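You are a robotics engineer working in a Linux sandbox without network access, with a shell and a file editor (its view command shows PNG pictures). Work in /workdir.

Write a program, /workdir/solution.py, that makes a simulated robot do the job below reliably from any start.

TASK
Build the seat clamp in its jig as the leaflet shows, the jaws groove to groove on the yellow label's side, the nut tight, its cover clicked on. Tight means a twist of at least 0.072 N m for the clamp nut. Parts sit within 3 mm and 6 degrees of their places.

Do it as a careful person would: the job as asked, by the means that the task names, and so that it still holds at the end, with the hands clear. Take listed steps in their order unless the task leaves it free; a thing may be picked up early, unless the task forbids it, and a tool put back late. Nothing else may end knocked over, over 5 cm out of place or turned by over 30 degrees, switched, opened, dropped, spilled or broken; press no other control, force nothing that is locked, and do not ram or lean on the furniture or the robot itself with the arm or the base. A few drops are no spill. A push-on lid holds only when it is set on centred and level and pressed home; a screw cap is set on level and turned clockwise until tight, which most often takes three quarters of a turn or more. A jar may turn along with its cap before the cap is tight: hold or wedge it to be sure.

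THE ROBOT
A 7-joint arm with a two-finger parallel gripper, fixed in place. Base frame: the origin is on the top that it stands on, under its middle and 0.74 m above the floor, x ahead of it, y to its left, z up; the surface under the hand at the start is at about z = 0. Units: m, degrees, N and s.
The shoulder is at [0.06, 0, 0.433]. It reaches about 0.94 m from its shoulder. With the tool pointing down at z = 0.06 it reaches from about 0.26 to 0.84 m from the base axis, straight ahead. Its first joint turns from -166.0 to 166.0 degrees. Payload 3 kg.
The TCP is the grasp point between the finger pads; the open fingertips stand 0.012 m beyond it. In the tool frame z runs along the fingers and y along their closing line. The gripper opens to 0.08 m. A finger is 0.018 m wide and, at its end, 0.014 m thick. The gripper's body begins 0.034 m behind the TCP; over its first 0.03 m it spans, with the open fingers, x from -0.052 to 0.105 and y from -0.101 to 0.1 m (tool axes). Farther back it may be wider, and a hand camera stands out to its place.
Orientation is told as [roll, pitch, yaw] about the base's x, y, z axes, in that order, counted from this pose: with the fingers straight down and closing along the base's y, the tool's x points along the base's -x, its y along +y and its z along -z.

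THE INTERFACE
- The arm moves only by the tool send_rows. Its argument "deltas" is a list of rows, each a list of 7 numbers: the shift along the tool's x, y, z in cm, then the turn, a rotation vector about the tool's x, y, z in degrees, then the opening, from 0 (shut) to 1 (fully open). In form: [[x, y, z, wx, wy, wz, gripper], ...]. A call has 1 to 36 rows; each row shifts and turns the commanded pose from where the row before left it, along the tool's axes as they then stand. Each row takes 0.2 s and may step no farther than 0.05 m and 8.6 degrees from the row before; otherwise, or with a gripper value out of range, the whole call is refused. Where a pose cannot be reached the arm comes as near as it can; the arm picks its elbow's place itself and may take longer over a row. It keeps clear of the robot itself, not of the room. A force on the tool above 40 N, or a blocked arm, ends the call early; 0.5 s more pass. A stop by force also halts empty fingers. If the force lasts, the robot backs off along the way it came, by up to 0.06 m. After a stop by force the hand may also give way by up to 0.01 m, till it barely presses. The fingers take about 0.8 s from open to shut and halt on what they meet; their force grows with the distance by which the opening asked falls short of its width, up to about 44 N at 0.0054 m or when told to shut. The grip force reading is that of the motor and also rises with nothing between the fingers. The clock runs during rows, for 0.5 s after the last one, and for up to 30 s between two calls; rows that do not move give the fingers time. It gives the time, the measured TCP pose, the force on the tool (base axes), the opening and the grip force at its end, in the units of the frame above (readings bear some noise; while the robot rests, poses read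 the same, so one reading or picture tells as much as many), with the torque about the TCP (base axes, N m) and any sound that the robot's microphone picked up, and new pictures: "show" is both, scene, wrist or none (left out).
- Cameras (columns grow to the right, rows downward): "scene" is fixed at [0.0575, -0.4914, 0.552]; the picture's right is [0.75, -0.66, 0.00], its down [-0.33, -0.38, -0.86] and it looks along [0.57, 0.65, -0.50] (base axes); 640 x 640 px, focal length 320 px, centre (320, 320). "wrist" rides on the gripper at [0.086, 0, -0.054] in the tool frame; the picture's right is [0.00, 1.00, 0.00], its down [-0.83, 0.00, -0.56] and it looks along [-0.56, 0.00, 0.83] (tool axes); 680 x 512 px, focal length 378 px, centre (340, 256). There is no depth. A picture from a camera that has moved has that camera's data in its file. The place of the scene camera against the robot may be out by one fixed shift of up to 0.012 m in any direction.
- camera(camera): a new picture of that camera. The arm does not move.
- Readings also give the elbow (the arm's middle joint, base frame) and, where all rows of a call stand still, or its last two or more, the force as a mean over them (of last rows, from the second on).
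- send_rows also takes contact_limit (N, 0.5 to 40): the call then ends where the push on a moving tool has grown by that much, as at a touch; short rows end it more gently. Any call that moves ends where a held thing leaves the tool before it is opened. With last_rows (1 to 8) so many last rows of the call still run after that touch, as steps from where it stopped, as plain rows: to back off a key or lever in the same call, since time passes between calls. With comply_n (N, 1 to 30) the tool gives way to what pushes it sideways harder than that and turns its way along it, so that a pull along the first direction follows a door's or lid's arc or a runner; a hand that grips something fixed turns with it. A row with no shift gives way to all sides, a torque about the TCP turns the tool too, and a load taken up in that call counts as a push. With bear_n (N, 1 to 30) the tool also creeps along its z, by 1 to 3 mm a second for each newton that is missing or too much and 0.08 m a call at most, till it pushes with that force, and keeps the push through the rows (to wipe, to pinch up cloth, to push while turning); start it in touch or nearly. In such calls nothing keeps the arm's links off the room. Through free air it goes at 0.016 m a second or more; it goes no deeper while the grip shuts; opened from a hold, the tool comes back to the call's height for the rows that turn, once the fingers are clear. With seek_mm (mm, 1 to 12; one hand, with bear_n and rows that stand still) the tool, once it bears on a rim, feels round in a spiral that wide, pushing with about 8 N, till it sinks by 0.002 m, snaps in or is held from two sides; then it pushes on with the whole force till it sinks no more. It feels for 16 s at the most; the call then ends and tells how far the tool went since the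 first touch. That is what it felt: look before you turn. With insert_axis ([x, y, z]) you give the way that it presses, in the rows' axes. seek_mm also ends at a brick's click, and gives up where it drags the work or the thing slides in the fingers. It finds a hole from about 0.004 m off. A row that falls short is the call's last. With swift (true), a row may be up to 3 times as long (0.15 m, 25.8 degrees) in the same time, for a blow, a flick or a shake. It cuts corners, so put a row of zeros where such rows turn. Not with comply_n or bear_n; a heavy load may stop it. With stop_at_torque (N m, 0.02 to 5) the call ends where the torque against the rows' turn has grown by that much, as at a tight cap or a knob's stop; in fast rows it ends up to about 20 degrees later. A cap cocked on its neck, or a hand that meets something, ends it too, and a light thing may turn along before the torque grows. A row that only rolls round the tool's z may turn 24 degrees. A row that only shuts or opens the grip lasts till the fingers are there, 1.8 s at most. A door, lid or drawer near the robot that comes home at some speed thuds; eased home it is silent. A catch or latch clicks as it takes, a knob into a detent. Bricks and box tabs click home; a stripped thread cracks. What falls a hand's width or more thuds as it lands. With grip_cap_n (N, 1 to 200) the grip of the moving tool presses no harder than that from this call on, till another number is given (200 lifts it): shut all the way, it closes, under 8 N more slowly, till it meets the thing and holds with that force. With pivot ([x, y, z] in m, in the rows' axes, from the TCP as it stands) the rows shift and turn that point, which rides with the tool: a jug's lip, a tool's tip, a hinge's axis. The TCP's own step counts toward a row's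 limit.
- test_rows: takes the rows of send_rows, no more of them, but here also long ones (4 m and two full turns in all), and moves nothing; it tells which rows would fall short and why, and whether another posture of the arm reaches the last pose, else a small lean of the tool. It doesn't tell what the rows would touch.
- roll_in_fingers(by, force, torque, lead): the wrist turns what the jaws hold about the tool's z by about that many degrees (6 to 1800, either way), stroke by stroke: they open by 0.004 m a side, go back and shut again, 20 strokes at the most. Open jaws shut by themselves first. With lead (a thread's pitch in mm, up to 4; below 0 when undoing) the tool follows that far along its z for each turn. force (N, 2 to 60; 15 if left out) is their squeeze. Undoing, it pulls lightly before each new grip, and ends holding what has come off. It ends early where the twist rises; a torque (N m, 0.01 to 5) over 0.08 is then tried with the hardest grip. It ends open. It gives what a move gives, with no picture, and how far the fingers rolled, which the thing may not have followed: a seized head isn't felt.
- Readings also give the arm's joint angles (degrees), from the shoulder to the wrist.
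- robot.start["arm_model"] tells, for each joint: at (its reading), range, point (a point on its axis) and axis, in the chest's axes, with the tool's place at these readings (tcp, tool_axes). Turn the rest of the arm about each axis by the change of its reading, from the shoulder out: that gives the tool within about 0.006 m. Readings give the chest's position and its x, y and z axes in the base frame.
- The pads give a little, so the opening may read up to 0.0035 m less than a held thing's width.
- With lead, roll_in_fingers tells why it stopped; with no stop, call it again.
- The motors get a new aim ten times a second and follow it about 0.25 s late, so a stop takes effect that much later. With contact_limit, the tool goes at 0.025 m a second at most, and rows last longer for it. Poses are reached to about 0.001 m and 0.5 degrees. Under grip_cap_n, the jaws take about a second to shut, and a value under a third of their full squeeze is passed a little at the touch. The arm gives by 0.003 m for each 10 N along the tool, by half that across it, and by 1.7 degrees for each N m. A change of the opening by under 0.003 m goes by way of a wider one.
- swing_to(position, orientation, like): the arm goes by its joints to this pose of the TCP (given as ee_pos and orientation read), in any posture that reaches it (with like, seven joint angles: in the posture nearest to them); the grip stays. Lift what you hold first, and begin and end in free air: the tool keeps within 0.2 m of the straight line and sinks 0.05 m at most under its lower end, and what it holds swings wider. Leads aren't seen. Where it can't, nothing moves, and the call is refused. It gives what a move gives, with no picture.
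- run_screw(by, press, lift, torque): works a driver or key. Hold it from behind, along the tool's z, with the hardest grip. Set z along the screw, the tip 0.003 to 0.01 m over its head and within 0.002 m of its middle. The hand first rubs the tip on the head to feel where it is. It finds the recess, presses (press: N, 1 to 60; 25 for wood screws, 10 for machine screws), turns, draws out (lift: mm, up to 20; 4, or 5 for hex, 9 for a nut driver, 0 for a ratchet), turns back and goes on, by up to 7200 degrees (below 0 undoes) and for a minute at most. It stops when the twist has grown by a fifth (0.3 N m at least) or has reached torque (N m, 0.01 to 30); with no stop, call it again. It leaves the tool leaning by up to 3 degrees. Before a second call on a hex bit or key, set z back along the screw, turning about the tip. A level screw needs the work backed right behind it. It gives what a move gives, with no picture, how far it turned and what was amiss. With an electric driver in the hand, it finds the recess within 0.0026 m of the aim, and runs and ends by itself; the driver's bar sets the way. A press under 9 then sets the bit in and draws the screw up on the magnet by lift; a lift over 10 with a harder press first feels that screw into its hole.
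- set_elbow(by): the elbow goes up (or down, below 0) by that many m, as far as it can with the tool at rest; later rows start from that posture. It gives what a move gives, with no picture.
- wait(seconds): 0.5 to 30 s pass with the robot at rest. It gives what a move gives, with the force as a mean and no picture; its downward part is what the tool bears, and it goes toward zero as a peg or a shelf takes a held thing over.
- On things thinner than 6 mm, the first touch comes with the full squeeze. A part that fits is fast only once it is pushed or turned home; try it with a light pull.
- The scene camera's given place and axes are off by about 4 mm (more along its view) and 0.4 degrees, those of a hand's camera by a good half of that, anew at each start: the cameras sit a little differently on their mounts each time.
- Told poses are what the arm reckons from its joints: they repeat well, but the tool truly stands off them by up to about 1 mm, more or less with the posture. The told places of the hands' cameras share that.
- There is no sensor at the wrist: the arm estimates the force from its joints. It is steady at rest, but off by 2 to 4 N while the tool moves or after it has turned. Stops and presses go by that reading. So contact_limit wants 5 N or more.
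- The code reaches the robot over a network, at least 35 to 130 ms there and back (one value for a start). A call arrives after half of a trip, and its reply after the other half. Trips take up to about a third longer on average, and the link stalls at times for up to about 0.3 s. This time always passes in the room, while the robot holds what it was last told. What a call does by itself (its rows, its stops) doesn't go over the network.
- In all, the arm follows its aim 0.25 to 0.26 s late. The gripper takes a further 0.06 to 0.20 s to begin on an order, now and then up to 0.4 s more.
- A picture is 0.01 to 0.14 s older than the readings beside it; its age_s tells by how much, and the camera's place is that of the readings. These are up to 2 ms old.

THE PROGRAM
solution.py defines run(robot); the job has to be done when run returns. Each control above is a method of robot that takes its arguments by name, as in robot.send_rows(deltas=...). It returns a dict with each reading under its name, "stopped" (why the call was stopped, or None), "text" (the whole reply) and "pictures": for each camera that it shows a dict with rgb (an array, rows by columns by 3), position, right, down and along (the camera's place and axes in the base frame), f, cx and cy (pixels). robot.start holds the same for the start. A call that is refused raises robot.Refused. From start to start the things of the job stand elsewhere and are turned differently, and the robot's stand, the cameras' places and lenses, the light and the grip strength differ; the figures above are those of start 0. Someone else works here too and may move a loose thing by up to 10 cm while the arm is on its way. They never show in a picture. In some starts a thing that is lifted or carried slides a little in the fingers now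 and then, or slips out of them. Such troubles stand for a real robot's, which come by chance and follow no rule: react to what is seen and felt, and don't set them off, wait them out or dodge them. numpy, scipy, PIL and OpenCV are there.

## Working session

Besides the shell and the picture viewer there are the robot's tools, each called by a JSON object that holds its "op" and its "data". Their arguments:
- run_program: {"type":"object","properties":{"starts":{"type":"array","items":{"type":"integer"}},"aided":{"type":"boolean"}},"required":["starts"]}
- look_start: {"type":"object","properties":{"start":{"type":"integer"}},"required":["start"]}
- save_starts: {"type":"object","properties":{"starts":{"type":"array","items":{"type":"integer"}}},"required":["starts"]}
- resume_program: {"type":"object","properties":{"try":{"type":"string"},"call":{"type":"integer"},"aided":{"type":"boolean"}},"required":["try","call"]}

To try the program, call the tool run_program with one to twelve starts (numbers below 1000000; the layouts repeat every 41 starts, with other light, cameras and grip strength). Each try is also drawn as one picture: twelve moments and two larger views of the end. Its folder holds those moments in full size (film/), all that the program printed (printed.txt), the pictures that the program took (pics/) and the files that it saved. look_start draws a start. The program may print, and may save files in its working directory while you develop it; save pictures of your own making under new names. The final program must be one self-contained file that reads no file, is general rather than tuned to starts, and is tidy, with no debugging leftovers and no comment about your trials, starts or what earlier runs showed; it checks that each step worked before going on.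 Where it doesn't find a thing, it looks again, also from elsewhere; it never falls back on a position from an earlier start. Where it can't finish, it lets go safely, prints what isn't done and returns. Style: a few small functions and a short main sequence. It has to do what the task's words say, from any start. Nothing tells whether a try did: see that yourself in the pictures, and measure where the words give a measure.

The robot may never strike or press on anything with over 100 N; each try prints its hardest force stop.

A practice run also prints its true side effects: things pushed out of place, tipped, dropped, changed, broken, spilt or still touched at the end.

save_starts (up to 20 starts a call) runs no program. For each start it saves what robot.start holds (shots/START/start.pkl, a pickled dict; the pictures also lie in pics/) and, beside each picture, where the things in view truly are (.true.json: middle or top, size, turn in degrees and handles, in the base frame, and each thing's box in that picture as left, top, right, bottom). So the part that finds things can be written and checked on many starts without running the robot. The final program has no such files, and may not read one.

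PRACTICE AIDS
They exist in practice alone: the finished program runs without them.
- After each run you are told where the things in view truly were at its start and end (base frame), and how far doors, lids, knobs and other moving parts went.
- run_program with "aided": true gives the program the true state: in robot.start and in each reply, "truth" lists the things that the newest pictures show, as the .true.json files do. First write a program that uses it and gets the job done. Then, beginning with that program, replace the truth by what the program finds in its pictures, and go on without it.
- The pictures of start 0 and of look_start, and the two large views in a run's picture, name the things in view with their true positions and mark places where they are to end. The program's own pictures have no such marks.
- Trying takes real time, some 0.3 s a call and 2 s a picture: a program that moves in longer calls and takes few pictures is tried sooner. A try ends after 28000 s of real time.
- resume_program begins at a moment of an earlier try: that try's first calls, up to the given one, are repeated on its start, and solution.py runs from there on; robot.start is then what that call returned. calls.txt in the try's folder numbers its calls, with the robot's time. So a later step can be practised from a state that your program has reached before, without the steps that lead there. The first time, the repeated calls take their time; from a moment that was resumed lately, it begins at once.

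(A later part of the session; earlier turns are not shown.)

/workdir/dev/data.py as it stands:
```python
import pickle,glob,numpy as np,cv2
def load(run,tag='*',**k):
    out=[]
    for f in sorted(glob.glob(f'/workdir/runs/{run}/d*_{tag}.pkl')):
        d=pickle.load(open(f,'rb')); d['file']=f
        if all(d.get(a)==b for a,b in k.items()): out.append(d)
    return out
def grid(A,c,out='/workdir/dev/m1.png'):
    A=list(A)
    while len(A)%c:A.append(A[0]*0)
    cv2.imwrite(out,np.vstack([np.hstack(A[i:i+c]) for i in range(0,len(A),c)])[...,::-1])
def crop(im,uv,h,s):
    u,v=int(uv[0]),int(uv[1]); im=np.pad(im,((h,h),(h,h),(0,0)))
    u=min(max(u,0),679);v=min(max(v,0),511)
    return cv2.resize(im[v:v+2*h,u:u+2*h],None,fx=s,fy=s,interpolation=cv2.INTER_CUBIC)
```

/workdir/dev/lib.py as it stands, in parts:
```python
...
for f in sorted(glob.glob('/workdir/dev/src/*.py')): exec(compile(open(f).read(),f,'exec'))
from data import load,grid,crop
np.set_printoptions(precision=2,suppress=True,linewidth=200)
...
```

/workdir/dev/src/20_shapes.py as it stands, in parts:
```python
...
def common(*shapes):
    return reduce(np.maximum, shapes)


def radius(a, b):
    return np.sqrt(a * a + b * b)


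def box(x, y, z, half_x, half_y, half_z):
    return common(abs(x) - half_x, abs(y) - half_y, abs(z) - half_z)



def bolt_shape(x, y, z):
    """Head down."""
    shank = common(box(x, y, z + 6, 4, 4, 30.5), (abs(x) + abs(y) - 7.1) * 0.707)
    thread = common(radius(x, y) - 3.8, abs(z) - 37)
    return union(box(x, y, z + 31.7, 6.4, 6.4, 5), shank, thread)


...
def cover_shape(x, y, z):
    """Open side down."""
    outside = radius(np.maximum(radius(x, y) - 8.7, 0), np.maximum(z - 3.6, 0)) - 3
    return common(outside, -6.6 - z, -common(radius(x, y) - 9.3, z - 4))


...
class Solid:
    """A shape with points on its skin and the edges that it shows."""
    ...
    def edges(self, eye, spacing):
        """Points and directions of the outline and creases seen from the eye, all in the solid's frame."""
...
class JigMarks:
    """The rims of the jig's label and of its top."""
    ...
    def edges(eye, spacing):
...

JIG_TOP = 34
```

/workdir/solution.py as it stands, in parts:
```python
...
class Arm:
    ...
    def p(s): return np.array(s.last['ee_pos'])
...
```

```bash
cd /workdir/dev && cat > src/10_geometry.py <<'EOF'
"""Builds the seat clamp in its jig.

Lengths are in mm and angles in degrees. Poses are 4 x 4 matrices in the robot's base frame. The jig's own frame
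lies on the table under the pocket, with the yellow label towards -y and the leaflet towards +y.
"""
from dataclasses import dataclass, field
from functools import cached_property, reduce
from itertools import product

import cv2
import numpy as np
from numpy.linalg import inv
from scipy.optimize import least_squares
from scipy.spatial.transform import Rotation


class Trouble(Exception):
    """A step went wrong."""


# ---------------------------------------------------------------- geometry

def shift(x=0.0, y=0.0, z=0.0):
    pose = np.eye(4)
    pose[:3, 3] = x, y, z
    return pose


def turn(axes, angles):
    pose = np.eye(4)
    pose[:3, :3] = Rotation.from_euler(axes, angles, degrees=True).as_matrix()
    return pose


def apply(pose, points):
    return np.asarray(points) @ np.swapaxes(pose[..., :3, :3], -1, -2) + pose[..., None, :3, 3]


def nudged(pose, change, axes=np.eye(3)):
    """The pose, shifted and turned about its own origin by six numbers that count along the given axes."""
    result = shift(*(pose[:3, 3] + axes @ change[:3]))
    result[:3, :3] = Rotation.from_rotvec(axes @ change[3:], degrees=True).as_matrix() @ pose[:3, :3]
    return result


def difference(start, end):
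    """The shift and the turn that lead from one pose to another, in the first one's axes."""
    step = inv(start) @ end
    return np.r_[step[:3, 3], Rotation.from_matrix(step[:3, :3]).as_rotvec(degrees=True)]


def length(vectors):
    return np.linalg.norm(vectors, axis=-1)


def unit(vectors):
    return vectors / (length(vectors)[..., None] + 1e-9)


def angle_of(x, y):
    return np.degrees(np.arctan2(y, x))


def wrapped(angle):
    return (angle + 180) % 360 - 180


def lattice(step, *ranges):
    """Points that fill a box."""
    axes = [np.linspace(low, high, int(round((high - low) / step)) + 1) for low, high in ranges]
    return np.stack(np.meshgrid(*axes), -1).reshape(-1, len(ranges))


EOF
python - <<'EOF'
s=open('src/20_shapes.py').read()
s=s.replace("-common(radius(x, y) - 9.3, z - 4)","-common(radius(x, y) - 9.8, z - 3)").replace("JIG_TOP = 34\n","").replace("half_z)\n\n\n\ndef bolt","half_z)\n\n\ndef bolt")
open('src/20_shapes.py','w').write(s)
EOF
cat > src/30_parts.py <<'EOF'
# ---------------------------------------------------------------- the parts and the work board

JIG_TOP, BOLT_TIP = 34, 98
NUT_TRAVEL = 7.6
FIXTURES = [  # middle, half sizes and top, in the jig's frame
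    (0, 40, 280, 150, 12),  # board
    (0, 10, 60, 20, 23), (0, 10, 20, 60, 23),  # cleats
    (0, 10, 50, 50, JIG_TOP), (0, 29, 14, 7, 54),  # jig and cradle
    (-150, 100, 13, 13, 23), (-120, 39, 8, 5, 21),  # bolt stand and band rest
    *((x, y, half, half, top) for x in (-190, -120, 120, 190) for y in (-70, 10)
      for half, top in ((7, 24), (3, 29))),  # pegs and their pins
]
CONTRAST, BLUE, RED = range(3)
PAD_SPOTS = ((0, 3, 0), (0, 7, 0.4), (0, 11, 1), (6.5, 9.5, 1.4), (-6.5, 9.5, 1.4))  # tool x, tool z, cost


@dataclass
class Pinch:
    """Two opposite places on a part: the closing line is the y axis of the frame."""
    frame: np.ndarray
    width: float
    cost: float = 0.0
    for_fitting: bool = True


class Kind:
    """A sort of part: its shape, the turns that leave it the same, how it lies, and how it can be held."""

    def __init__(self, shape, pinches, rests, spin=360, reversible=False, colour=CONTRAST, pad_spots=PAD_SPOTS):
        self.solid, self.colour, self.is_round = Solid(shape), colour, spin < 90
        flips = (0, 180) if reversible else (0,)
        self.alike = [turn("zy", angles) for angles in product(range(0, 360, spin), flips)]
        self.rests = [self.laid_down(turn("xy", angles) @ shift(*-self.solid.middle)) for angles in rests]
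        self.grasps = np.rec.fromrecords([
            (pinch.frame @ turn("ZY", (side, pitch)) @ shift(-x, 0, -z), pinch.width, pinch.width + room,
             pinch.cost + cost + 0.8 * (room < 10), pinch.for_fitting)
            for pinch, side, pitch, (x, z, cost), room
            in product(pinches, (0, 180), range(0, 360, 15), pad_spots, (15, 6))
        ], dtype=[("pose", float, (4, 4)), ("width", float), ("opening", float), ("cost", float), ("for_fitting", bool)])

    def laid_down(self, pose):
        return shift(z=-self.heights(pose)[0]) @ pose

    def heights(self, pose):
        z = apply(pose, self.solid.skin)[:, 2]
        return z.min(), z.max()


@dataclass(eq=False)
class Part:
    """Seat and peg are in the jig's frame; the pose is None while the part's place is unknown."""
    name: str
    kind: Kind
    seat: np.ndarray
    peg: np.ndarray = None
    entry: float = BOLT_TIP
    travel: float = 0.0
    snaps: bool = False
    pose: np.ndarray = None
    failed_grips: list = field(default_factory=list)

    @property
    def middle(self):
        return apply(self.pose, self.kind.solid.middle)[0]


def all_round(width):
    return [Pinch(turn("z", angle), width) for angle in range(0, 180, 30)]


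def jaw_kind(shape):
    pinches = [Pinch(shift(y=-3) @ turn("z", 90), 30), Pinch(shift(y=-1.9), 33.7, 0.8)]
    return Kind(shape, pinches, [(0, 0), (90, 0), (180, 0), (0, 90), (0, -90)])


def clamp_parts():
    """The parts in the leaflet's order."""
    bolt = Kind(bolt_shape, [Pinch(shift(z=z) @ turn("z", angle), 8, cost)
                             for z, cost in ((14, 0), (25, 2)) for angle in (0, 90)], [(0, 92)], spin=90)
    washer = Kind(washer_shape, all_round(22), [(0, 0)], spin=30, reversible=True)
    black, silver = jaw_kind(black_jaw_shape), jaw_kind(silver_jaw_shape)
    band = Kind(band_shape, [Pinch(shift(0, 21, 10) @ turn("z", 90), 22),
                             Pinch(shift(0, 15.5, 3) @ turn("x", -12.6), 54.4, 1, for_fitting=False)],
                [(5, 0), (0, 90)], reversible=True, colour=BLUE, pad_spots=PAD_SPOTS[:2])
    nut = Kind(nut_shape, [Pinch(turn("z", angle), *((13, 0) if angle % 60 else (15, 2))) for angle in range(0, 180, 30)],
               [(0, 0), (0, 105), (0, 180)], spin=30, pad_spots=((0, 10.3, 0), (5, 8, 1), (-5, 8, 1)))
    cover = Kind(cover_shape, all_round(23.4), [(0, 0), (0, 90), (0, 180)], spin=30, colour=RED)
    over = turn("y", 180)
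    return [
        Part("bolt", bolt, shift(z=61.2), shift(-150, 100, 49.2), entry=JIG_TOP),
        Part("lower washer", washer, shift(z=35.4), shift(-120, -70, 25.4)),
        Part("lower black jaw", black, shift(z=39.9), shift(-190, -70, 27.9)),
        Part("lower silver jaw", silver, shift(z=47.4) @ over, shift(-190, 10, 28.4) @ over),
        Part("band", band, shift(z=61.4)),
        Part("upper silver jaw", silver, shift(z=75.4), shift(190, 10, 28.4)),
        Part("upper black jaw", black, shift(z=82.9) @ over, shift(190, -70, 27.9) @ over),
        Part("upper washer", washer, shift(z=87.4), shift(120, -70, 25.4)),
        Part("nut", nut, shift(z=92.4 + NUT_TRAVEL), shift(120, 10, 28.4), travel=NUT_TRAVEL),
        Part("cover", cover, shift(z=96.7), snaps=True),
    ]


EOF
cat > src/40_vision.py <<'EOF'
# ---------------------------------------------------------------- pictures

ROUGH, FINE = 1.6, 0.7  # spacing of the points on a model's edges
SEEN, SURE = 0.3, 0.42  # matches


def edge_tensor(across, down):
    """From slopes in several channels: the doubled edge angle's cosine and sine times the energy, and the energy."""
    xx, xy, yy = (across * across).sum(-1), (across * down).sum(-1), (down * down).sum(-1)
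    return np.dstack([xx - yy, 2 * xy, xx + yy])


def doubled(across):
    return np.stack([across[:, 0] ** 2 - across[:, 1] ** 2, 2 * across[:, 0] * across[:, 1]], -1)


def sample(image, pixels):
    """The image's values at rows of pixels; zero outside it."""
    return cv2.remap(image, pixels.astype("f4"), None, cv2.INTER_LINEAR)


def blurred(image, sigma):
    return cv2.GaussianBlur(image.astype("f4"), (0, 0), sigma)


def widened(image, margin):
    return cv2.dilate(image, cv2.getStructuringElement(cv2.MORPH_ELLIPSE, (2 * margin + 1,) * 2))


class View:
    """A picture and the pose of its camera."""

    def __init__(self, picture, camera):
        self.rgb, self.camera = picture["rgb"], camera
        self.focal, self.centre = picture["f"], np.array([picture["cx"], picture["cy"]]) - 0.5

    def pixels(self, points):
        local = (points - self.camera[:3, 3]) @ self.camera[:3, :3]
        return local[..., :2] / np.maximum(local[..., 2:], 1) * self.focal + self.centre

    def ground(self, pixels, height):
        """Where the pixels' rays meet a level plane."""
        rays = np.c_[(pixels - self.centre) / self.focal, np.ones(len(pixels))] @ self.camera[:3, :3].T
        return self.camera[:3, 3] + rays * (height - self.camera[2, 3]) / np.minimum(rays[:, 2:], -0.01)

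    @cached_property
    def tones(self):
        """Logarithms of red, green and blue, whose differences don't change with the light."""
        return np.log(blurred(self.rgb, 1) + 10)

    @cached_property
    def tensor(self):
        smooth = blurred(self.rgb, 0.7)
        light = blurred(self.rgb.mean(2), 4)[..., None] + 25
        return edge_tensor(*(cv2.Scharr(smooth, -1, *way) / 32 / light for way in ((1, 0), (0, 1))))

    @cached_property
    def faint(self):
        """The energy of an edge that barely stands out from the picture's grain."""
        return 6 * float(np.percentile(self.tensor[::4, ::4, 2], 40)) + 1e-4

    @cached_property
    def directions(self):
        """For each spacing, doubled edge angles as vectors that are nearly of unit length along any clear edge."""
        energy = self.tensor[..., 2] + 1e-9
        sharp = 1 - cv2.morphologyEx(energy, cv2.MORPH_OPEN, np.ones((7, 7))) / energy
        fine = self.tensor[..., :2] * (sharp ** 2 / (cv2.dilate(energy, np.ones((3, 3))) + self.faint))[..., None]
        return {FINE: fine, ROUGH: blurred(fine, 2.2)}

    def outline(self, solid, pose, spacing):
        """The solid's edges here: their points in its own frame, and their normals in the picture."""
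        points, directions = solid.edges((inv(pose) @ self.camera)[:3, 3], spacing)
        along = unit(self.pixels(apply(pose, points + directions)) - self.pixels(apply(pose, points)))
        return points, along[:, ::-1] * (1, -1)

    def nearest_edges(self, pixels, across, reach):
        """How far along each normal the picture has an edge, and how clear that edge is."""
        steps = np.arange(-reach, reach + 1.0)
        tensor = sample(self.tensor, pixels + steps[:, None, None] * across)
        energy = np.maximum((tensor[..., :2] * doubled(across)).sum(-1), 0)
        before, here, after = np.sqrt([energy[:-2], energy[1:-1], energy[2:]])
        clarity = (here >= before) * (here > after) * here / (here + 2 * np.sqrt(self.faint))
        peak = np.argmax(clarity / (1 + (steps[1:-1, None] / reach) ** 2), axis=0), np.arange(len(pixels))
        between = (after - before)[peak] / (2 * (2 * here - before - after)[peak].clip(1e-6))
        return steps[1:-1][peak[0]] + between.clip(-0.5, 0.5), clarity[peak]


def match(solid, views, pose, offsets=np.zeros((1, 3)), spacing=FINE):
    """For each shift of the pose, how well the views show the solid's edges there: 0 by chance, about 1 at best."""
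    scores = np.zeros(len(offsets))
    for view in views:
        points, across = view.outline(solid, pose, spacing)
        found = sample(view.directions[spacing], view.pixels(apply(pose, points) + offsets[:, None]))
        usual = 9 * solid.size / spacing
        count = (usual + 2 * len(points)) / 3 if spacing == FINE else (2 * usual + len(points)) / 3
        scores += found.reshape(len(offsets), -1) @ doubled(across).ravel() / count
    return scores / len(views)


def ranked(fits):
    """Pairs of a match and a pose, the best first."""
    return sorted(fits, key=lambda fit: -fit[0])


def slide(solid, views, pose, offsets):
    """The best rough fit among shifts of the pose."""
    scores = match(solid, views, pose, offsets, ROUGH)
    return scores.max(), shift(*offsets[scores.argmax()]) @ pose


def tip(solid, views, fit):
    """Improves a rough fit by tipping the solid step by step."""
    offsets = lattice(1.2, *[(-2.4, 2.4)] * 3)
    for angle in (16, 16, 8, 8):
        tips = [shift(*solid.middle) @ turn(*way) @ shift(*-solid.middle) for way in product("xyz", (-angle, angle))]
        fit = ranked([fit] + [slide(solid, views, fit[1] @ each, offsets) for each in tips])[0]
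    return fit


def refine(solid, views, pose, freedom, axes=np.eye(3), prior=None):
    """Pulls the solid's edges onto those in the views; freedom tells how far it may be from the prior pose."""
    prior = pose if prior is None else prior
    for reach in (6, 4, 3, 3):
        strayed = (difference(prior, pose).reshape(2, 3) @ prior[:3, :3].T @ axes).ravel()
        slopes, misses = [np.diag(1 / np.array(freedom))], [-strayed / freedom]
        for view in views:
            points, across = view.outline(solid, pose, FINE)
            pixels = view.pixels(apply(pose, points))
            miss, clarity = view.nearest_edges(pixels, across, reach)
            moved = [view.pixels(apply(nudged(pose, step, axes), points)) - pixels for step in np.eye(6) * 0.1]
            slopes.append((np.array(moved) * across).sum(-1).T / 0.1 * clarity[:, None])
            misses.append(miss * clarity)
        slopes, misses, change = np.vstack(slopes), np.concatenate(misses), np.zeros(6)
        for tolerance in np.geomspace(reach / 2, 0.5, 6):
            weights = 0.4 / np.sqrt(1 + ((misses - slopes @ change) / tolerance) ** 2)
            weights[:6] = 1
            change = np.linalg.lstsq(slopes * weights[:, None], misses * weights, rcond=None)[0]
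        pose = nudged(pose, change, axes)
    return match(solid, views, pose)[0], pose


def fit_lying(kind, views, spot, floors):
    """Fits of a part that lies or leans in any way near a spot, on ground between two heights."""
    solid, spread, fits = kind.solid, 4 + 0.4 * kind.solid.size, []
    offsets = lattice(2, (-spread, spread), (-spread, spread), (floors[0] / 2, floors[1] / 2 + 2)) * (1, 1, 2)
    for rest in kind.rests:
        poses = [shift(*spot[:2]) @ turn("z", yaw) @ rest for yaw in range(0, 360, 18)]
        for fit in ranked(slide(solid, views, pose, offsets) for pose in poses)[:2]:
            fits.append(refine(solid, views, fit[1], (3, 3, 3, 0.5, 0.5, 10)))
            score, pose = refine(solid, views, tip(solid, views, fit)[1], (3, 3, 3, 10, 10, 10))
            fits.append((score - 0.06, pose))
    return fits


def fit_held(solid, view, tool, hold):
    """The tool's pose in the frame of the part that it holds, which may have slid or swung since the last look."""
    axes, expected = tool[:3, :3], tool @ inv(hold)
    offsets = lattice(1, (-7, 7), (0, 0), (-5, 4 + 0.6 * solid.size)) @ axes.T
    swings = np.arange(-40, 41, 8)
    rough = [slide(solid, [view], tool @ turn("y", swing) @ inv(hold), offsets) for swing in swings]
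    rough = ranked((score * (1 - abs(swing) / 150), pose) for (score, pose), swing in zip(rough, swings))
    moved = ranked(refine(solid, [view], pose, (2, 1, 8, 2, 10, 2), axes, expected) for _, pose in rough[:4])[0]
    steady = refine(solid, [view], expected, (0.5, 0.5, 0.5, 1, 1, 1), axes)
    score, pose = moved if moved[0] > steady[0] + 0.06 else steady
    if score < 0.22:
        raise Trouble("its place in the fingers is unclear")
    return inv(pose) @ tool


def fit_jig(view):
    """Fits of the jig to each yellow patch that has the label's size."""
    red, green, blue = view.tones.transpose(2, 0, 1)
    yellow = (green - blue > 0.45) & (abs(red - green - 0.1) < 0.2)
    for contour in cv2.findContours(yellow.astype("u1"), cv2.RETR_EXTERNAL, cv2.CHAIN_APPROX_NONE)[0]:
        middle, sides, angle = cv2.minAreaRect(view.ground(contour[:, 0], JIG_TOP)[:, :2].astype("f4"))
        if 48 < max(sides) < 72 and 8 < min(sides) < 22:
            for way in (0, 180):
                guess = shift(*middle) @ turn("z", angle + way + 90 * (sides[1] > sides[0])) @ shift(y=30)
                guess = slide(JigMarks, [view], guess, lattice(2, *[(-6, 6)] * 3))[1]
                yield refine(JigMarks, [view], guess, (5, 5, 5, 0.1, 0.1, 5))


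EOF
cat > src/50_arm.py <<'EOF'
# ---------------------------------------------------------------- the arm

SHOULDER = np.array([60, 0, 433])
OPEN = 80
EMPTY_HEIGHT, LADEN_HEIGHT = 125, 145  # of the TCP on its way
TOUCH = 6  # N


def tool_pose(position, yaw, pitch=0.0):
    """The closing line is level; a positive pitch lifts the camera."""
    return shift(*position) @ turn("ZY", (yaw, 180 + pitch))


def yaw_of(tool):
    return angle_of(tool[..., 1, 1], -tool[..., 0, 1])


def pitch_of(tool):
    return angle_of(-tool[..., 2, 2], tool[..., 2, 0])


def bearing_of(tool):
    return angle_of(tool[..., 0, 3] - SHOULDER[0], tool[..., 1, 3])


def wrist_of(tool):
    """About how far the last joint is from the middle of its range."""
    return wrapped(bearing_of(tool) - yaw_of(tool) + 45)


def levelled(tools):
    """The nearest tool poses with a level closing line."""
    result = tools.copy()
    result[..., :3, 1] = unit(tools[..., :3, 1] * (1, 1, 0))
    result[..., :3, 0] = unit(np.cross(result[..., :3, 1], tools[..., :3, 2]))
    result[..., :3, 2] = np.cross(result[..., :3, 0], result[..., :3, 1])
    return result


def at_least(tool, height):
    return shift(z=max(0, height - tool[2, 3])) @ tool


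def strain(tools):
    """A cost that grows as the tool leans and the joints near their ends; infinite out of reach."""
    pointing = tools[:, :3, 2]
    flange = tools[:, :3, 3] - 207 * pointing - SHOULDER
    along, aside = (flange * pointing).sum(1), length(np.cross(flange, pointing)) - 88
    reach, wrist = np.hypot(along, aside), abs(wrist_of(tools))
    bend = angle_of(along, aside) - np.degrees(np.arccos(np.clip((47600 + reach ** 2) / (786 * reach), -1, 1))) - 12
    lean = abs(pitch_of(tools))
    cost = lean / 30 + np.maximum(wrist + lean - 125, 0) / 15 + np.maximum(reach - 690, 0) / 10 + (bend < -20)
    return np.where((reach > 205) & (reach < 711) & (bend > -31) & (wrist < 160), cost, np.inf)


class Arm:
    """Moves the tool to poses, and keeps the pose that it was last told to reach."""

    def __init__(self, robot):
        self.robot, self.state, self.heard = robot, robot.start, ""
        self.aim, self.opening = self.tool, OPEN
        self.mount = shift(85.6, 0, -54.3) @ turn("ZX", (90, -34.2))

    @property
    def tool(self):
        return shift(*np.array(self.state["ee_pos"]) * 1000) @ turn("xyz", self.state["orientation"]) @ turn("y", 180)

    @property
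    def width(self):
        return self.state["width"] * 1000

    @property
    def safe_height(self):
        return EMPTY_HEIGHT if self.opening else LADEN_HEIGHT

    def note(self, reply):
        """Takes in a reply, and tells why the call ended early if it did."""
        self.state = reply
        self.heard += str(reply.get("heard", ""))
        reason = reply["stopped"] or next((key for key in reply if key.startswith("out of reach")), "")
        if reason:
            self.aim = self.tool
        return reason

    def rows(self, path, step, swing=8):
        rows = []
        for start, end in zip(path, path[1:]):
            change = difference(start, end)
            count = int(np.ceil(max(length(change[:3]) / step, length(change[3:]) / swing) - 1e-4))
            for done in range(count):
                back = Rotation.from_rotvec(-change[3:] * done / count, degrees=True)
                rows.append(np.r_[back.apply(change[:3]) / 10 / count, change[3:] / count, self.opening / OPEN].tolist())
        return rows or [[0.0] * 6 + [self.opening / OPEN]]

    def send(self, rows, **options):
        for first in range(0, len(rows), 36):
            reason = self.note(self.robot.send_rows(deltas=rows[first:first + 36], **options))
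            if "force" in reason and "contact_limit" in options:
                return
            if reason:
                raise Trouble(reason)

    def move(self, *path, step=20):
        rows, self.aim = self.rows([self.aim, *path], step), path[-1]
        self.send(rows)

    def route(self, start, end):
        """Poses that lead up, across and down; the tool stands upright to turn, the way that the wrist can go."""
        up, over = at_least(start, self.safe_height), at_least(end, self.safe_height)
        wrist = wrist_of(start)
        if start is self.aim:
            joint = self.state["joint angles"][6] + 45
            wrist = joint + wrapped(wrist - joint)
        swing = wrapped(bearing_of(end) - bearing_of(start)) - wrist_of(end) + wrist
        across = [tool_pose(up[:3, 3] * (1 - share) + over[:3, 3] * share, yaw_of(start) + swing * share)
                  for share in np.linspace(0, 1, 2 + int(abs(swing) / 150)) if abs(swing) > 25]
        return [up, *across, over, end]

    def travel(self, end):
        self.move(*self.route(self.aim, end), step=40 if self.opening else 20)

    def reaches(self, *ends):
        path = [self.aim]
        for end in ends:
            path += self.route(path[-1], end)
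        try:
            return "would fall short" not in self.robot.test_rows(deltas=self.rows(path, 1000, 170))
        except self.robot.Refused:
            return False

    def settle(self, pose):
        """Moves to a pose and makes up for what the joints' friction leaves over."""
        for _ in range(3):
            self.move(pose, step=10)
            self.aim = self.tool
            if length((self.aim - pose)[:3, 3]) < 0.45:
                return

    def lower(self, pose, force=TOUCH):
        """Eases to a pose or to a touch, and tells how far above the pose it ended."""
        near = shift(z=min(3, max(0, self.aim[2, 3] - pose[2, 3]))) @ pose
        rows, self.aim = self.rows([self.aim, near], 4) + self.rows([near, pose], 1), pose
        self.send(rows, contact_limit=force)
        return self.tool[2, 3] - pose[2, 3]

    def rise(self):
        self.move(at_least(self.aim, self.safe_height))

    def grip(self, opening):
        if opening != self.opening:
            self.opening = float(opening)
            self.send(self.rows([], 1))

    def look(self):
        self.send(self.rows([], 1), show="wrist")
        return View(self.state["pictures"]["wrist"], self.tool @ self.mount)

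    def screw(self, angle, torque, pitch):
        """Turns what is between the fingers clockwise, and tells whether the twist rose to the torque."""
        reason = self.note(self.robot.roll_in_fingers(by=angle, torque=torque, lead=pitch))
        self.aim, self.opening = self.tool, min(self.width, OPEN)
        return "rose to the torque" in reason


EOF
cat > src/60_bench.py <<'EOF'
# ---------------------------------------------------------------- where things are

BENCH_CORNER = np.array([-540, -460])  # of the maps of the bench, which have 1 mm cells in the jig's frame
BENCH = np.stack(np.meshgrid(np.arange(1100), np.arange(860)), -1) + BENCH_CORNER
BODY_BALLS = np.vstack([  # of 10 mm radius, in the tool's frame
    lattice(20, (-12, 12), (-92, 92), (-44, -44)), lattice(23, (-23, 23), (-92, 92), (-85, -62)),  # palm
    lattice(14, (-44, -44), (-7, 7), (-80, -52)), lattice(14, (84, 98), (-7, 7), (-74, -60)),  # camera and its clamp
    lattice(40, (-40, 40), (-80, 80), (-120, -120)), lattice(50, (-50, 50), (-50, 50), (-250, -200)),  # wrist
])
FINGER_POINTS = np.vstack([  # from the middle of a pad's face outwards
    lattice(4.5, (-9, 9), (0, 14), (12, 12)), lattice(7, (-9, 9), (0, 14), (4, 4)),
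    lattice(9, (-9, 9), (0, 18), (-5, -5)), lattice(11, (-11, 11), (4, 26), (-26, -15)),
])
SURVEYS = (((0, -10), (-170, -40), (170, -40)), ((-170, 70), (170, 70), (170, -170), (-170, -170)))


def bench_values(image, points):
    """A map's values under points in the jig's frame."""
    cells = np.rint(points[..., :2] - BENCH_CORNER).astype(int)
    return image[cells[..., 1].clip(0, image.shape[0] - 1), cells[..., 0].clip(0, image.shape[1] - 1)]


class Relief:
    """The heights of what stands on the bench, to keep the hand clear of it."""

    def __init__(self, heights, jig):
        self.from_base = inv(jig)
        self.heights = {margin: widened(heights, margin) for margin in (1, 3, 12, 18)}

    def gap(self, tools, points, margin):
        points = apply(self.from_base @ tools, points)
        return (points[..., 2] - bench_values(self.heights[margin], points)).min(-1)

    def crowding(self, tools, widths, openings):
        """A cost that grows as the hand comes near to something; infinite where it would meet it."""
        spread = [np.multiply.outer(np.broadcast_to(half, len(tools)), [[0, 1, 0]]) for half in (widths / 2, openings / 2)]
        finger = np.concatenate([FINGER_POINTS[:20] + spread[0], FINGER_POINTS + spread[1]], axis=1)
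        fingers = np.concatenate([finger, finger * (1, -1, 1)], axis=1)
        free = (self.gap(tools, fingers, 1) > -0.6) & (self.gap(tools, BODY_BALLS, 12) > 12.5)
        cost = 1.0 * (self.gap(tools, fingers, 3) < -0.6) + (self.gap(tools, BODY_BALLS, 18) < 15)
        return np.where(free, cost, np.inf)


class Bench:
    """Finds the jig and the parts with the hand's camera, and keeps track of them."""

    def __init__(self, arm, parts):
        self.arm, self.parts = arm, parts
        self.jig = self.clutter = None

    def find_jig(self):
        bearing = bearing_of(self.arm.tool)
        for swing in (0, 40, -40, 80, -80, 20, -20):
            way = np.clip(bearing + swing, -150, 150)
            self.arm.travel(shift(SHOULDER[0]) @ turn("z", way) @ tool_pose((300, 0, 340), 0))
            fits = ranked(fit_jig(self.arm.look()))
            if fits and fits[0][0] > SURE:
                self.jig = shift(*fits[0][1][:2, 3]) @ turn("z", yaw_of(fits[0][1]))
                return
        raise Trouble("the jig is nowhere in sight")

    def overhead(self, x, y):
        """The tool pose in which the camera looks straight down on a place in the jig's frame."""
        return self.jig @ tool_pose((x, y + 40, 280), 90, 34)

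    def calibrate(self):
        """Measures the jig's pose and the camera's place on the hand, from views of the jig from several sides."""
        views, tools, marks = [], [], JigMarks.edges(None, 5)[0]
        for pose in [self.overhead(0, 0)] + [self.jig @ tool_pose((0, 0, EMPTY_HEIGHT), yaw) for yaw in (270, 180, 90)]:
            self.arm.travel(pose)
            views.append(self.arm.look())
            tools.append(self.arm.tool)

        def misses(change):
            result = [change / (3, 3, 3, 0.3, 0.3, 0.3, 20, 20, 1, 0.1, 0.1, 5)]
            for view, tool, pixels in zip(views, tools, seen):
                view.camera = tool @ nudged(self.arm.mount, change[:6])
                result.append(0.3 * (view.pixels(apply(nudged(self.jig, change[6:]), marks)) - pixels).ravel())
            return np.concatenate(result)

        change = np.zeros(12)
        for spread in (14, 4, 4):
            offsets, seen = lattice(2, (-spread, spread), (-spread, spread), (-spread / 2, spread / 2)), []
            for view in views:
                guess = slide(JigMarks, [view], nudged(self.jig, change[6:]), offsets)[1]
                seen.append(view.pixels(apply(refine(JigMarks, [view], guess, (5, 5, 5, 0.5, 0.5, 2))[1], marks)))
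            change = least_squares(misses, change, loss="soft_l1").x
        if misses(change).std() > 0.4:
            raise Trouble("the views of the jig disagree")
        self.arm.mount, self.jig = nudged(self.arm.mount, change[:6]), nudged(self.jig, change[6:])

    @cached_property
    def fixed_heights(self):
        """The board with what is fixed to it, the leaflet that leans behind it, and the robot's stand."""
        x, y = BENCH.transpose(2, 0, 1)
        heights = np.where(y > 228, np.minimum((y - 210) * 1.73, 270), 0)
        for middle_x, middle_y, half_x, half_y, top in FIXTURES:
            heights[(abs(x - middle_x) <= half_x) & (abs(y - middle_y) <= half_y)] = top
        base_x, base_y = (BENCH @ self.jig[:2, :2].T + self.jig[:2, 3]).transpose(2, 0, 1)
        heights[(base_x < 148) & (base_y > -130) & (base_y < 232)] = 102
        return heights.astype("f4")

    def heights(self, without):
        heights = self.fixed_heights.copy()
        for part in self.others(without):
            skin = apply(inv(self.jig) @ part.pose, part.kind.solid.skin)
            column, row = np.rint(skin[:, :2] - BENCH_CORNER).astype(int).clip(0, np.array(heights.shape[::-1]) - 1).T
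            np.maximum.at(heights, (row, column), skin[:, 2])
        return heights

    def relief(self, without=None):
        return Relief(self.heights(without), self.jig)

    def others(self, part):
        return [other for other in self.parts if other is not part and other.pose is not None]

    def survey(self, places):
        """Maps of the bench, seen from above these places: how much stands out there, is blue, and is red."""
        floor = np.where(abs(self.fixed_heights - 30) < 20, 12, 0)
        points = apply(self.jig, np.dstack([BENCH, np.where(self.fixed_heights == JIG_TOP, JIG_TOP, floor) + 6]))
        total = np.zeros((*floor.shape, 4), "f4")
        self.arm.grip(OPEN)
        for pose in (self.overhead(*place) for place in places):
            if self.arm.reaches(pose):
                self.arm.travel(pose)
                view = self.arm.look()
                total += sample(striking(view), view.pixels(points))
        return total[..., :3] / np.maximum(total[..., 3:], 1) * (widened(self.fixed_heights, 2) < 60)[..., None]

    def take_stock(self):
        """Notes how the bench looks before the work, and finds the parts that have no peg."""
        for part in self.parts:
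            part.pose = None if part.peg is None else self.jig @ part.peg
        maps = self.survey(SURVEYS[0])
        self.clutter = widened(maps[..., CONTRAST], 2)
        for part in self.parts:
            if part.pose is None and not self.try_spots(part, maps[..., part.kind.colour], self.jig[:3, 3]):
                self.search(part)

    def look_at(self, point):
        """Two close views of a point from different sides."""
        arm, views = self.arm, []
        ways = np.array(list(product(range(0, 360, 30), (0, 50, -40), (0, 60, -60))))
        tools = np.array([tool_pose((*point[:2], EMPTY_HEIGHT), yaw_of(self.jig) + yaw) @ shift(x, y) for yaw, x, y in ways])
        costs = strain(tools) + self.relief().crowding(tools, OPEN, OPEN) + length(ways[:, 1:]) / 25
        arm.grip(OPEN)
        while len(views) < 2 and np.isfinite(costs).any():
            choice = np.argmin(costs + abs(wrist_of(tools) - wrist_of(arm.aim)) / 100 + abs(wrist_of(tools) - 50) / 120)
            if arm.reaches(tools[choice]):
                arm.travel(tools[choice])
                views.append(arm.look())
                costs[length((tools @ arm.mount - views[-1].camera)[:, :3, 3]) < 70] = np.inf
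            costs[choice] = np.inf
        return views

    def accept(self, part, fits, least):
        """Takes the best fit that isn't another part for the part's pose, if it is good enough."""
        for score, pose in ranked(fits):
            middle = apply(pose, part.kind.solid.middle)[0]
            if score >= least and all(length(middle - other.middle) > 3 for other in self.others(part)
                                      if abs(other.kind.solid.size - part.kind.solid.size) < 1):
                part.pose = upright(part.kind, pose)
                return True
        return False

    def fit_around(self, part, views, spot):
        ground = bench_values(self.heights(part), apply(inv(self.jig), spot) + lattice(4, (-12, 12), (-12, 12), (0, 0)))
        return fit_lying(part.kind, views, spot, (ground.min(), min(np.percentile(ground, 85), ground.min() + 24)))

    def try_spots(self, part, marks, near):
        """Looks closely at the most marked places on a map of the bench, till the part is found."""
        marks = blurred(marks, 0.4 * part.kind.solid.size)
        rows, columns = np.nonzero((marks == widened(marks, 12)) & (marks > 0.06))
        spots = apply(self.jig, np.c_[BENCH[rows, columns], np.zeros(len(rows))])
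        for index in np.argsort(-marks[rows, columns] / (400 + length(spots - near)))[:4]:
            views = self.look_at(spots[index])
            if views and self.accept(part, self.fit_around(part, views, spots[index]), SEEN):
                return True
        return False

    def search(self, part):
        """Looks over the whole bench for a part, first where something has changed."""
        part.pose, near = None, self.arm.tool[:3, 3]
        standing = self.heights(part)
        known = widened(((standing > 12) & (standing != JIG_TOP)).astype("f4"), 5)
        for clutter, places in product((self.clutter, 0), SURVEYS):
            marks = self.survey(places)[..., part.kind.colour]
            if part.kind.colour == CONTRAST:
                marks = np.maximum(marks - clutter - known, 0)
            if self.try_spots(part, marks, near):
                return
        raise Missing(f"the {part.name} is nowhere in sight")

    def find(self, part):
        """Measures a part's pose: where it was last, along the bolt if it went onto that, or else anywhere."""
        views = [] if part.pose is None else self.look_at(part.middle)
        if views:
            solid, place = part.kind.solid, (inv(self.jig) @ part.pose)[:3, 3]
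            low, high = (-1 - part.travel, max(4, BOLT_TIP + 4 - place[2])) if length(place[:2]) < 4 else (-2, 2)
            offsets = lattice(1, (-2, 2), (-2, 2), (low, high))
            spins = (0, 20, 40) if part.travel else (0,)
            rough = ranked(slide(solid, views, part.pose @ turn("z", spin), offsets) for spin in spins)[0]
            score, pose = refine(solid, views, rough[1], (1.5, 1.5, 1.5, 3, 3, 6))
            if self.accept(part, [(score, pose)], SURE):
                return
            tipped = refine(solid, views, tip(solid, views, rough)[1], (3, 3, 3, 10, 10, 10))
            if self.accept(part, [(score + 0.06, pose), tipped, *self.fit_around(part, views, part.middle)], SEEN):
                return
        self.search(part)

    def misfit(self, part):
        """How the part is shifted and turned from its seat."""
        errors = np.array([difference(self.jig @ part.seat, part.pose @ same) for same in part.kind.alike])
        error = errors[length(errors[:, 3:]).argmin()]
        return error * (1, 1, 1, 1, 1, not part.kind.is_round)

    def seated(self, part):
        error = self.misfit(part)
        slant = 10 if part.kind.is_round else 5
        return length(error[:2]) < 2.6 and -2.2 - part.travel < error[2] < 2.2 and length(error[3:]) < slant

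    def free_spot(self, part):
        """A level frame on the bare table in front of the board, away from the other parts."""
        spots = [self.jig @ shift(x, -200) for x in (-20, -120, 80)]
        return max(spots, key=lambda spot: min([130] + [length(other.middle - spot[:3, 3]) for other in self.others(part)]))


class Missing(Exception):
    """A part can't be found."""


def striking(view):
    """Per pixel, from 0 to 1: stands out from its surroundings, is blue, is red, and isn't hidden by a finger."""
    around = np.log(cv2.medianBlur(view.rgb, 61).astype("f4") + 10)
    red, green, blue = view.tones.transpose(2, 0, 1)
    change = view.tones - around
    contrast = abs(change.mean(2)) + 3 * length(change - change.mean(2, keepdims=True))
    rows, columns = np.indices(red.shape)
    clear = (rows < 345) | (abs(columns - view.centre[0]) < 115)
    marks = np.dstack([(contrast - 0.15) / 0.2, (blue - red - 0.3) / 0.2, (red - green - 0.5) / 0.2, clear])
    return (marks.clip(0, 1) * clear[..., None]).astype("f4")


def upright(kind, pose):
    """Of the poses that look the same, the one with z most nearly up and, for a round part on its side, y level."""
    pose = max((pose @ same for same in kind.alike[:2]), key=lambda each: round(each[2, 2], 6))
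    if kind.is_round and abs(pose[2, 2]) < 0.9:
        pose = pose @ turn("z", angle_of(pose[2, 0], pose[2, 1]))
    return pose


EOF
cat > src/70_work.py <<'EOF'
# ---------------------------------------------------------------- choosing a grasp

REGRASP = 6  # cost of setting a part down on its way
TRIES = 14  # moves for one part
NUT_TORQUE, THREAD_PITCH = 0.12, 1.25


def grasp_costs(bench, relief, grasps, pose):
    """What each grasp costs with the part at this pose."""
    tools, costs = pose @ grasps.pose, np.full(len(grasps), np.inf)
    usable = (tools[:, 2, 2] < -0.4) & (abs(tools[:, 2, 1]) < 0.55)
    askew, tools, grasps = abs(tools[usable, 2, 1]), levelled(tools[usable]), grasps[usable]
    off_label = 0.25 * (1 + tools[:, :3, 0] @ bench.jig[:3, 1])
    costs[usable] = 5 * askew + off_label + strain(tools) + relief.crowding(tools, grasps.width, grasps.opening)
    return costs


def leeway(part):
    """From how far above its seat a part may be let go, because the bolt or the pocket guides it from there."""
    return 4 if part.entry == JIG_TOP else max(0, BOLT_TIP - 3 - part.kind.heights(part.seat)[1])


def plan(bench, part):
    """The grasp and the end pose for a part's next move, and whether that is its seat or a stop to regrasp it."""
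    kind, relief, grasps = part.kind, bench.relief(part), part.kind.grasps
    seats = [bench.jig @ part.seat @ same for same in kind.alike]
    stops = [bench.free_spot(part) @ turn("z", yaw) @ shift(z=1.5) @ rest for rest in kind.rests[:3] for yaw in range(0, 360, 45)]
    ends = [shift(z=leeway(part)) @ seat for seat in seats] + stops
    putting = np.array([grasp_costs(bench, relief, grasps, end) for end in ends])
    putting[:len(seats), ~grasps.for_fitting] = np.inf
    picking = grasp_costs(bench, relief, grasps, part.pose) + grasps.cost
    for failed in part.failed_grips:
        picking += 1.5 * similar(part.pose @ grasps.pose, failed)
    onward = np.r_[np.zeros(len(seats)), np.full(len(stops), np.inf)]
    for _ in range(3):
        once_held = (putting + onward[:, None]).min(0) + grasps.cost
        onward[len(seats):] = REGRASP + (putting[len(seats):] + once_held).min(1)
    for _ in range(60):
        total = picking + putting + onward[:, None]
        end, choice = np.unravel_index(total.argmin(), total.shape)
        if np.isinf(total[end, choice]):
            break
        grasp = grasps[choice]
        first, second = levelled(part.pose @ grasp.pose), levelled(ends[end] @ grasp.pose)
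        if bench.arm.reaches(first, second):
            return grasp, (seats + stops)[end], end < len(seats)
        (putting[end] if bench.arm.reaches(first) else picking)[similar(grasps.pose, grasp.pose)] = np.inf
    raise Trouble("no grasp reaches it")


def similar(poses, pose):
    return (length((poses - pose)[:, :3, 3]) < 15) & (abs(poses - pose)[:, :3, :3].max((1, 2)) < 0.15)


# ---------------------------------------------------------------- moving the parts

def close_on(arm, tool, grasp):
    """Lowers the open fingers round a part and shuts them."""
    arm.settle(shift(z=30) @ tool)
    if arm.lower(tool) > 3.5:
        raise Trouble("the fingers met something")
    arm.grip(0)
    if not 0.7 * grasp.width < arm.width < grasp.width + 5:
        raise Trouble("the fingers missed it")


def pick(bench, part, grasp):
    """Lifts a part, and gives the tool's pose in the part's frame."""
    arm = bench.arm
    arm.grip(grasp.opening)
    arm.travel(shift(z=30) @ levelled(part.pose @ grasp.pose))
    score, part.pose = refine(part.kind.solid, [arm.look()], part.pose, (0.6, 0.6, 0.3, 1, 1, 2))
    if score < 0.18:
        raise Trouble("it has moved")
    tool = levelled(part.pose @ grasp.pose)
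    part.failed_grips.append(tool)
    close_on(arm, tool, grasp)
    part.failed_grips.pop()
    hold = grasp.pose @ shift(*difference(tool, arm.tool)[:3] * (1, 0, 1))
    part.pose = None
    arm.move(shift(z=15) @ arm.aim, step=5)
    return hold


def check_hold(bench, part, hold):
    """One look over the jig tells how the part sits in the fingers, and just where the jig is from here."""
    view = bench.arm.look()
    if bench.arm.width < 1:
        raise Trouble("it slipped out of the fingers")
    score, jig = refine(JigMarks, [view], bench.jig, (0.5, 0.5, 0.02, 0.01, 0.01, 0.3))
    if score > SEEN:
        bench.jig = jig
    return fit_held(part.kind.solid, view, bench.arm.tool, hold)


def insert(bench, part, grasp, hold, seat):
    """Threads a held part onto the bolt, or the bolt into its pocket, as far as the hand can go, and lets go."""
    arm, seat = bench.arm, inv(bench.jig) @ seat
    above = shift(z=part.entry + 6 - part.kind.heights(seat)[0])
    arm.travel(at_least(above @ bench.jig @ seat @ hold, LADEN_HEIGHT))
    for offset in (0, 0, 1.2, -1.2, 2.4, -2.4):
        hold = check_hold(bench, part, hold)
        arm.move(above @ bench.jig @ seat @ hold, step=10)
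        hold = check_hold(bench, part, hold)
        tool = bench.jig @ seat @ hold
        tool = shift(*offset * np.cross(tool[:3, 1], (0, 0, 1))) @ tool
        raises = np.arange(0, leeway(part) + 2, 0.5)
        free = np.isfinite(bench.relief(part).crowding(np.array([shift(z=up - 1.5) @ tool for up in raises]),
                                                       grasp.width, grasp.opening))
        if not free.any():
            raise Trouble("it sits too badly in the fingers")
        depth = raises[free][0] or -2.5
        arm.settle(above @ tool)
        arm.heard = ""
        if depth + arm.lower(shift(z=depth) @ tool, TOUCH * (2 if part.snaps else 1)) < leeway(part) + 1.8 or "snap" in arm.heard:
            arm.grip(grasp.opening)
            part.pose = bench.jig @ seat
            return
        arm.move(shift(z=10) @ above @ tool, step=8)
    raise Trouble("it doesn't go on")


def set_down(bench, part, hold, end, opening):
    """Lowers a held part to the table and lets go."""
    arm, tool = bench.arm, levelled(end @ hold)
    arm.travel(shift(z=30) @ tool)
    arm.lower(shift(z=-2) @ tool)
    arm.grip(opening)
    part.pose = shift(z=-1.5) @ end


def recover(bench, part):
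    """Frees the hand after trouble: what it still holds is put on the table, and the arm rises."""
    arm = bench.arm
    try:
        if part.pose is None and arm.opening == 0 and arm.width > 1:
            spot = bench.free_spot(part)[:3, 3]
            arm.travel(tool_pose(spot + (0, 0, 90), yaw_of(bench.jig) + 90, np.clip(pitch_of(arm.aim), -30, 45)))
            arm.lower(shift(z=-76) @ arm.aim)
    except Trouble as trouble:
        print(f"{part.name}: not set down gently: {trouble}")
    if arm.opening == 0:
        arm.grip(min(arm.width + 10, OPEN))
    arm.rise()


def install(bench, part):
    """Brings a part to its seat from wherever it lies, and goes on till the camera shows it there."""
    for _ in range(TRIES):
        try:
            bench.arm.rise()
            bench.find(part)
            if bench.seated(part):
                return
            grasp, end, is_seat = plan(bench, part)
            hold = pick(bench, part, grasp)
            if is_seat:
                insert(bench, part, grasp, hold, end)
            else:
                set_down(bench, part, hold, end, grasp.opening)
        except Trouble as trouble:
            print(f"{part.name}: {trouble}; trying again")
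            recover(bench, part)
    raise Trouble(f"the {part.name} would not go into its place")


def tighten(bench, nut):
    """Screws the nut down till it is tight on the washer."""
    arm = bench.arm
    for _ in range(8):
        install(bench, nut)
        tools = np.array([tool_pose(nut.middle + (0, 0, 10.3), yaw_of(nut.pose) + yaw) for yaw in range(30, 390, 60)])
        tool = tools[abs(wrist_of(tools)).argmin()]
        arm.grip(26)
        arm.travel(at_least(tool, EMPTY_HEIGHT))
        arm.settle(shift(z=12) @ tool)
        arm.lower(tool)
        tight = arm.screw(1800, NUT_TORQUE, THREAD_PITCH)
        arm.grip(30)
        arm.rise()
        if tight:
            bench.find(nut)
            if bench.seated(nut) and bench.misfit(nut)[2] < 1.5 - nut.travel:
                return
    raise Trouble("the nut would not tighten")


def run(robot):
    arm, parts = Arm(robot), clamp_parts()
    bench, left = Bench(arm, parts), list(parts)
    try:
        bench.find_jig()
        bench.calibrate()
        bench.take_stock()
        for part in parts:
            if part.travel:
                tighten(bench, part)
            else:
                install(bench, part)
            left.remove(part)
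    except (Trouble, Missing, robot.Refused) as trouble:
        print(f"Not done: {', '.join(part.name for part in left)} ({trouble})")
    arm.move(at_least(arm.aim, 200))
EOF
sed -i 's/^from data import/inverse=inv\nfrom data import/' lib.py
cat > hook.py <<'EOF'


# ================================================================ dev hook
import pickle, time, builtins
np.set_printoptions(precision=1, suppress=True, linewidth=200)
_log = open("log.txt", "w"); _S = {"n": 0, "truth": [], "t0": time.time()}
def log(*a):
    arm = _S.get("arm"); builtins.print(f"[{arm.state['t'] if arm else 0:.0f}s {time.time()-_S['t0']:.0f}r v{_S['n']}]", *a, file=_log, flush=True)
def print(*a):
    log("PRINT", *a)
    if str(a[0]).startswith("Not"): builtins.print(*a)
_TN = {"bolt": "square bolt", "band": "post band", "nut": "clamp nut", "cover": "nut cover"}
def truth_of(part, near):
    n = _TN.get(part.name, part.name[6:]); c = [t for t in _S["truth"] if t["name"] == n]
    return min(c, key=lambda t: length(np.array(t["centre"]) * 1000 - near)) if c else None
def terr(part, pose):
    m = apply(pose, part.kind.solid.middle)[0]; t = truth_of(part, m)
    if not t: return ""
    return f"ERR {(m - np.array(t['centre']) * 1000) @ _S['bench'].jig[:3, :3]} tilt {np.degrees(np.arccos(pose[2, 2].clip(-1, 1))):.0f}/{t['tilt']} tyaw {wrapped(t['yaw'] - yaw_of(_S['bench'].jig)):.0f}"
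def wrap(owner, name, after):
    f = owner[name] if isinstance(owner, dict) else getattr(owner, name)
    def g(*a, **k):
        r = f(*a, **k); after(r, *a, **k); return r
    owner.__setitem__(name, g) if isinstance(owner, dict) else setattr(owner, name, g)
def _look(v, arm):
    _S["n"] += 1; _S["truth"] = arm.state.get("truth", []); b = _S["bench"]; v.n = _S["n"]
    pic = dict(arm.state["pictures"]["wrist"]); pic["rgb"] = None
    pickle.dump(dict(pic=pic, png=cv2.imencode(".png", v.rgb)[1], tool=arm.tool, mount=arm.mount, jig=b.jig, truth=_S["truth"], width=arm.width,
                     poses=[p.pose for p in b.parts]), open(f"v{_S['n']:03d}.pkl", "wb"))
def J(p): return inv(_S["bench"].jig) @ p
def tl(p): return f"{J(p)[:3, 3]} yaw {yaw_of(J(p)):.0f} pitch {pitch_of(p):.0f}"
G = globals()
wrap(Arm, "look", _look)
wrap(Bench, "__init__", lambda r, b, arm, parts: _S.update(bench=b, arm=arm))
wrap(Bench, "calibrate", lambda r, b: log("cal", b.arm.mount[:3, 3], b.jig[:3, 3], round(yaw_of(b.jig), 2)))
wrap(Bench, "accept", lambda r, b, part, fits, least: log("accept" if r else "reject", part.name, [round(float(f[0]), 2) for f in ranked(fits)[:4]],
     *((J(part.pose)[:3, 3], "misfit", b.misfit(part)[2:], terr(part, part.pose)) if r else ())))
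wrap(Bench, "survey", lambda r, b, places: log("survey", len(places)))
wrap(G, "plan", lambda r, b, part: log("plan", part.name, "w", r[0].width, r[0].opening, "cost", r[0].cost, tl(part.pose @ r[0].pose), "->", tl(r[1] @ r[0].pose), r[2]))
wrap(G, "pick", lambda r, b, part, g: log("picked", round(b.arm.width, 1), b.arm.state["grip_force"], difference(g.pose, r)[:3]))
wrap(G, "check_hold", lambda r, b, part, hold: log("hold", (inv(r) - inv(hold))[:3, 3], -difference(hold, r)[3:], terr(part, b.arm.tool @ inv(r)), "jig", b.jig[:2, 3]))
wrap(Arm, "lower", lambda r, arm, pose, *a: log("lower", round(r, 1), "err", (arm.tool - pose)[:2, 3], "z", round(arm.tool[2, 3], 1), (arm.state["stopped"] or "")[30:60], arm.state.get("heard", "")))
wrap(Arm, "reaches", lambda r, arm, *e: r or log("unreachable", *[tl(p) for p in e]))
wrap(Arm, "screw", lambda r, arm, *a: log("screw", r, arm.state["stopped"], arm.state.get("fingers rolled"), arm.state.get("heard"), round(arm.tool[2, 3], 1), arm.state["joint angles"]))
def _end(r, robot):
    b = _S["bench"]; log("END")
    for t in _S["truth"]:
        log("   ", t["name"], apply(inv(b.jig), np.array(t["centre"]) * 1000)[0], round(wrapped(t.get("yaw", 0) - yaw_of(b.jig))), t.get("tilt"))
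wrap(G, "run", _end)
EOF
cat > build.sh <<'EOF'
#!/bin/bash
cd /workdir/dev; cat src/*.py "$@" > ../solution.py; python -m py_compile ../solution.py && wc -l ../solution.py
EOF
chmod +x build.sh; ./build.sh hook.py; df -h /workdir | tail -1; python - <<'EOF'
import os; os.chdir('/workdir/dev')
exec(open('lib.py').read())
t=time.time(); P=clamp_parts(); print(time.time()-t,[(p.name,len(p.kind.grasps),round(p.kind.solid.size,1),round(leeway(p),1)) for p in P])
print(pitch_of(tool_pose((0,0,0),30,34)),yaw_of(tool_pose((0,0,0),30,34)), tool_pose((0,40,280),90,34)@shift(85.6, 0, -54.3) @ turn("ZX", (90, -34.2)))
EOF
```

```text
1157 ../solution.py
/dev/vda        252G  2.3G   79G   3% /
0.2208271026611328 [('bolt', 1920, np.float64(38.7), 4), ('lower washer', 2880, np.float64(12.6), np.float64(58.6)), ('lower black jaw', 960, np.float64(23.5), np.float64(51.6)), ('lower silver jaw', 960, np.float64(24.4), np.float64(43.7)), ('band', 384, np.float64(30.2), np.float64(20.3)), ('upper silver jaw', 960, np.float64(24.4), np.float64(15.7)), ('upper black jaw', 960, np.float64(23.5), np.float64(8.6)), ('upper washer', 2880, np.float64(12.6), np.float64(6.6)), ('nut', 1728, np.float64(11.1), 0), ('cover', 2880, np.float64(14.6), 0)]
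34.0 29.999999999999996 [[ -1.    -0.    -0.    -0.  ]
 [ -0.     1.     0.    -0.6 ]
 [  0.     0.    -1.   372.88]
 [  0.     0.     0.     1.  ]]
```

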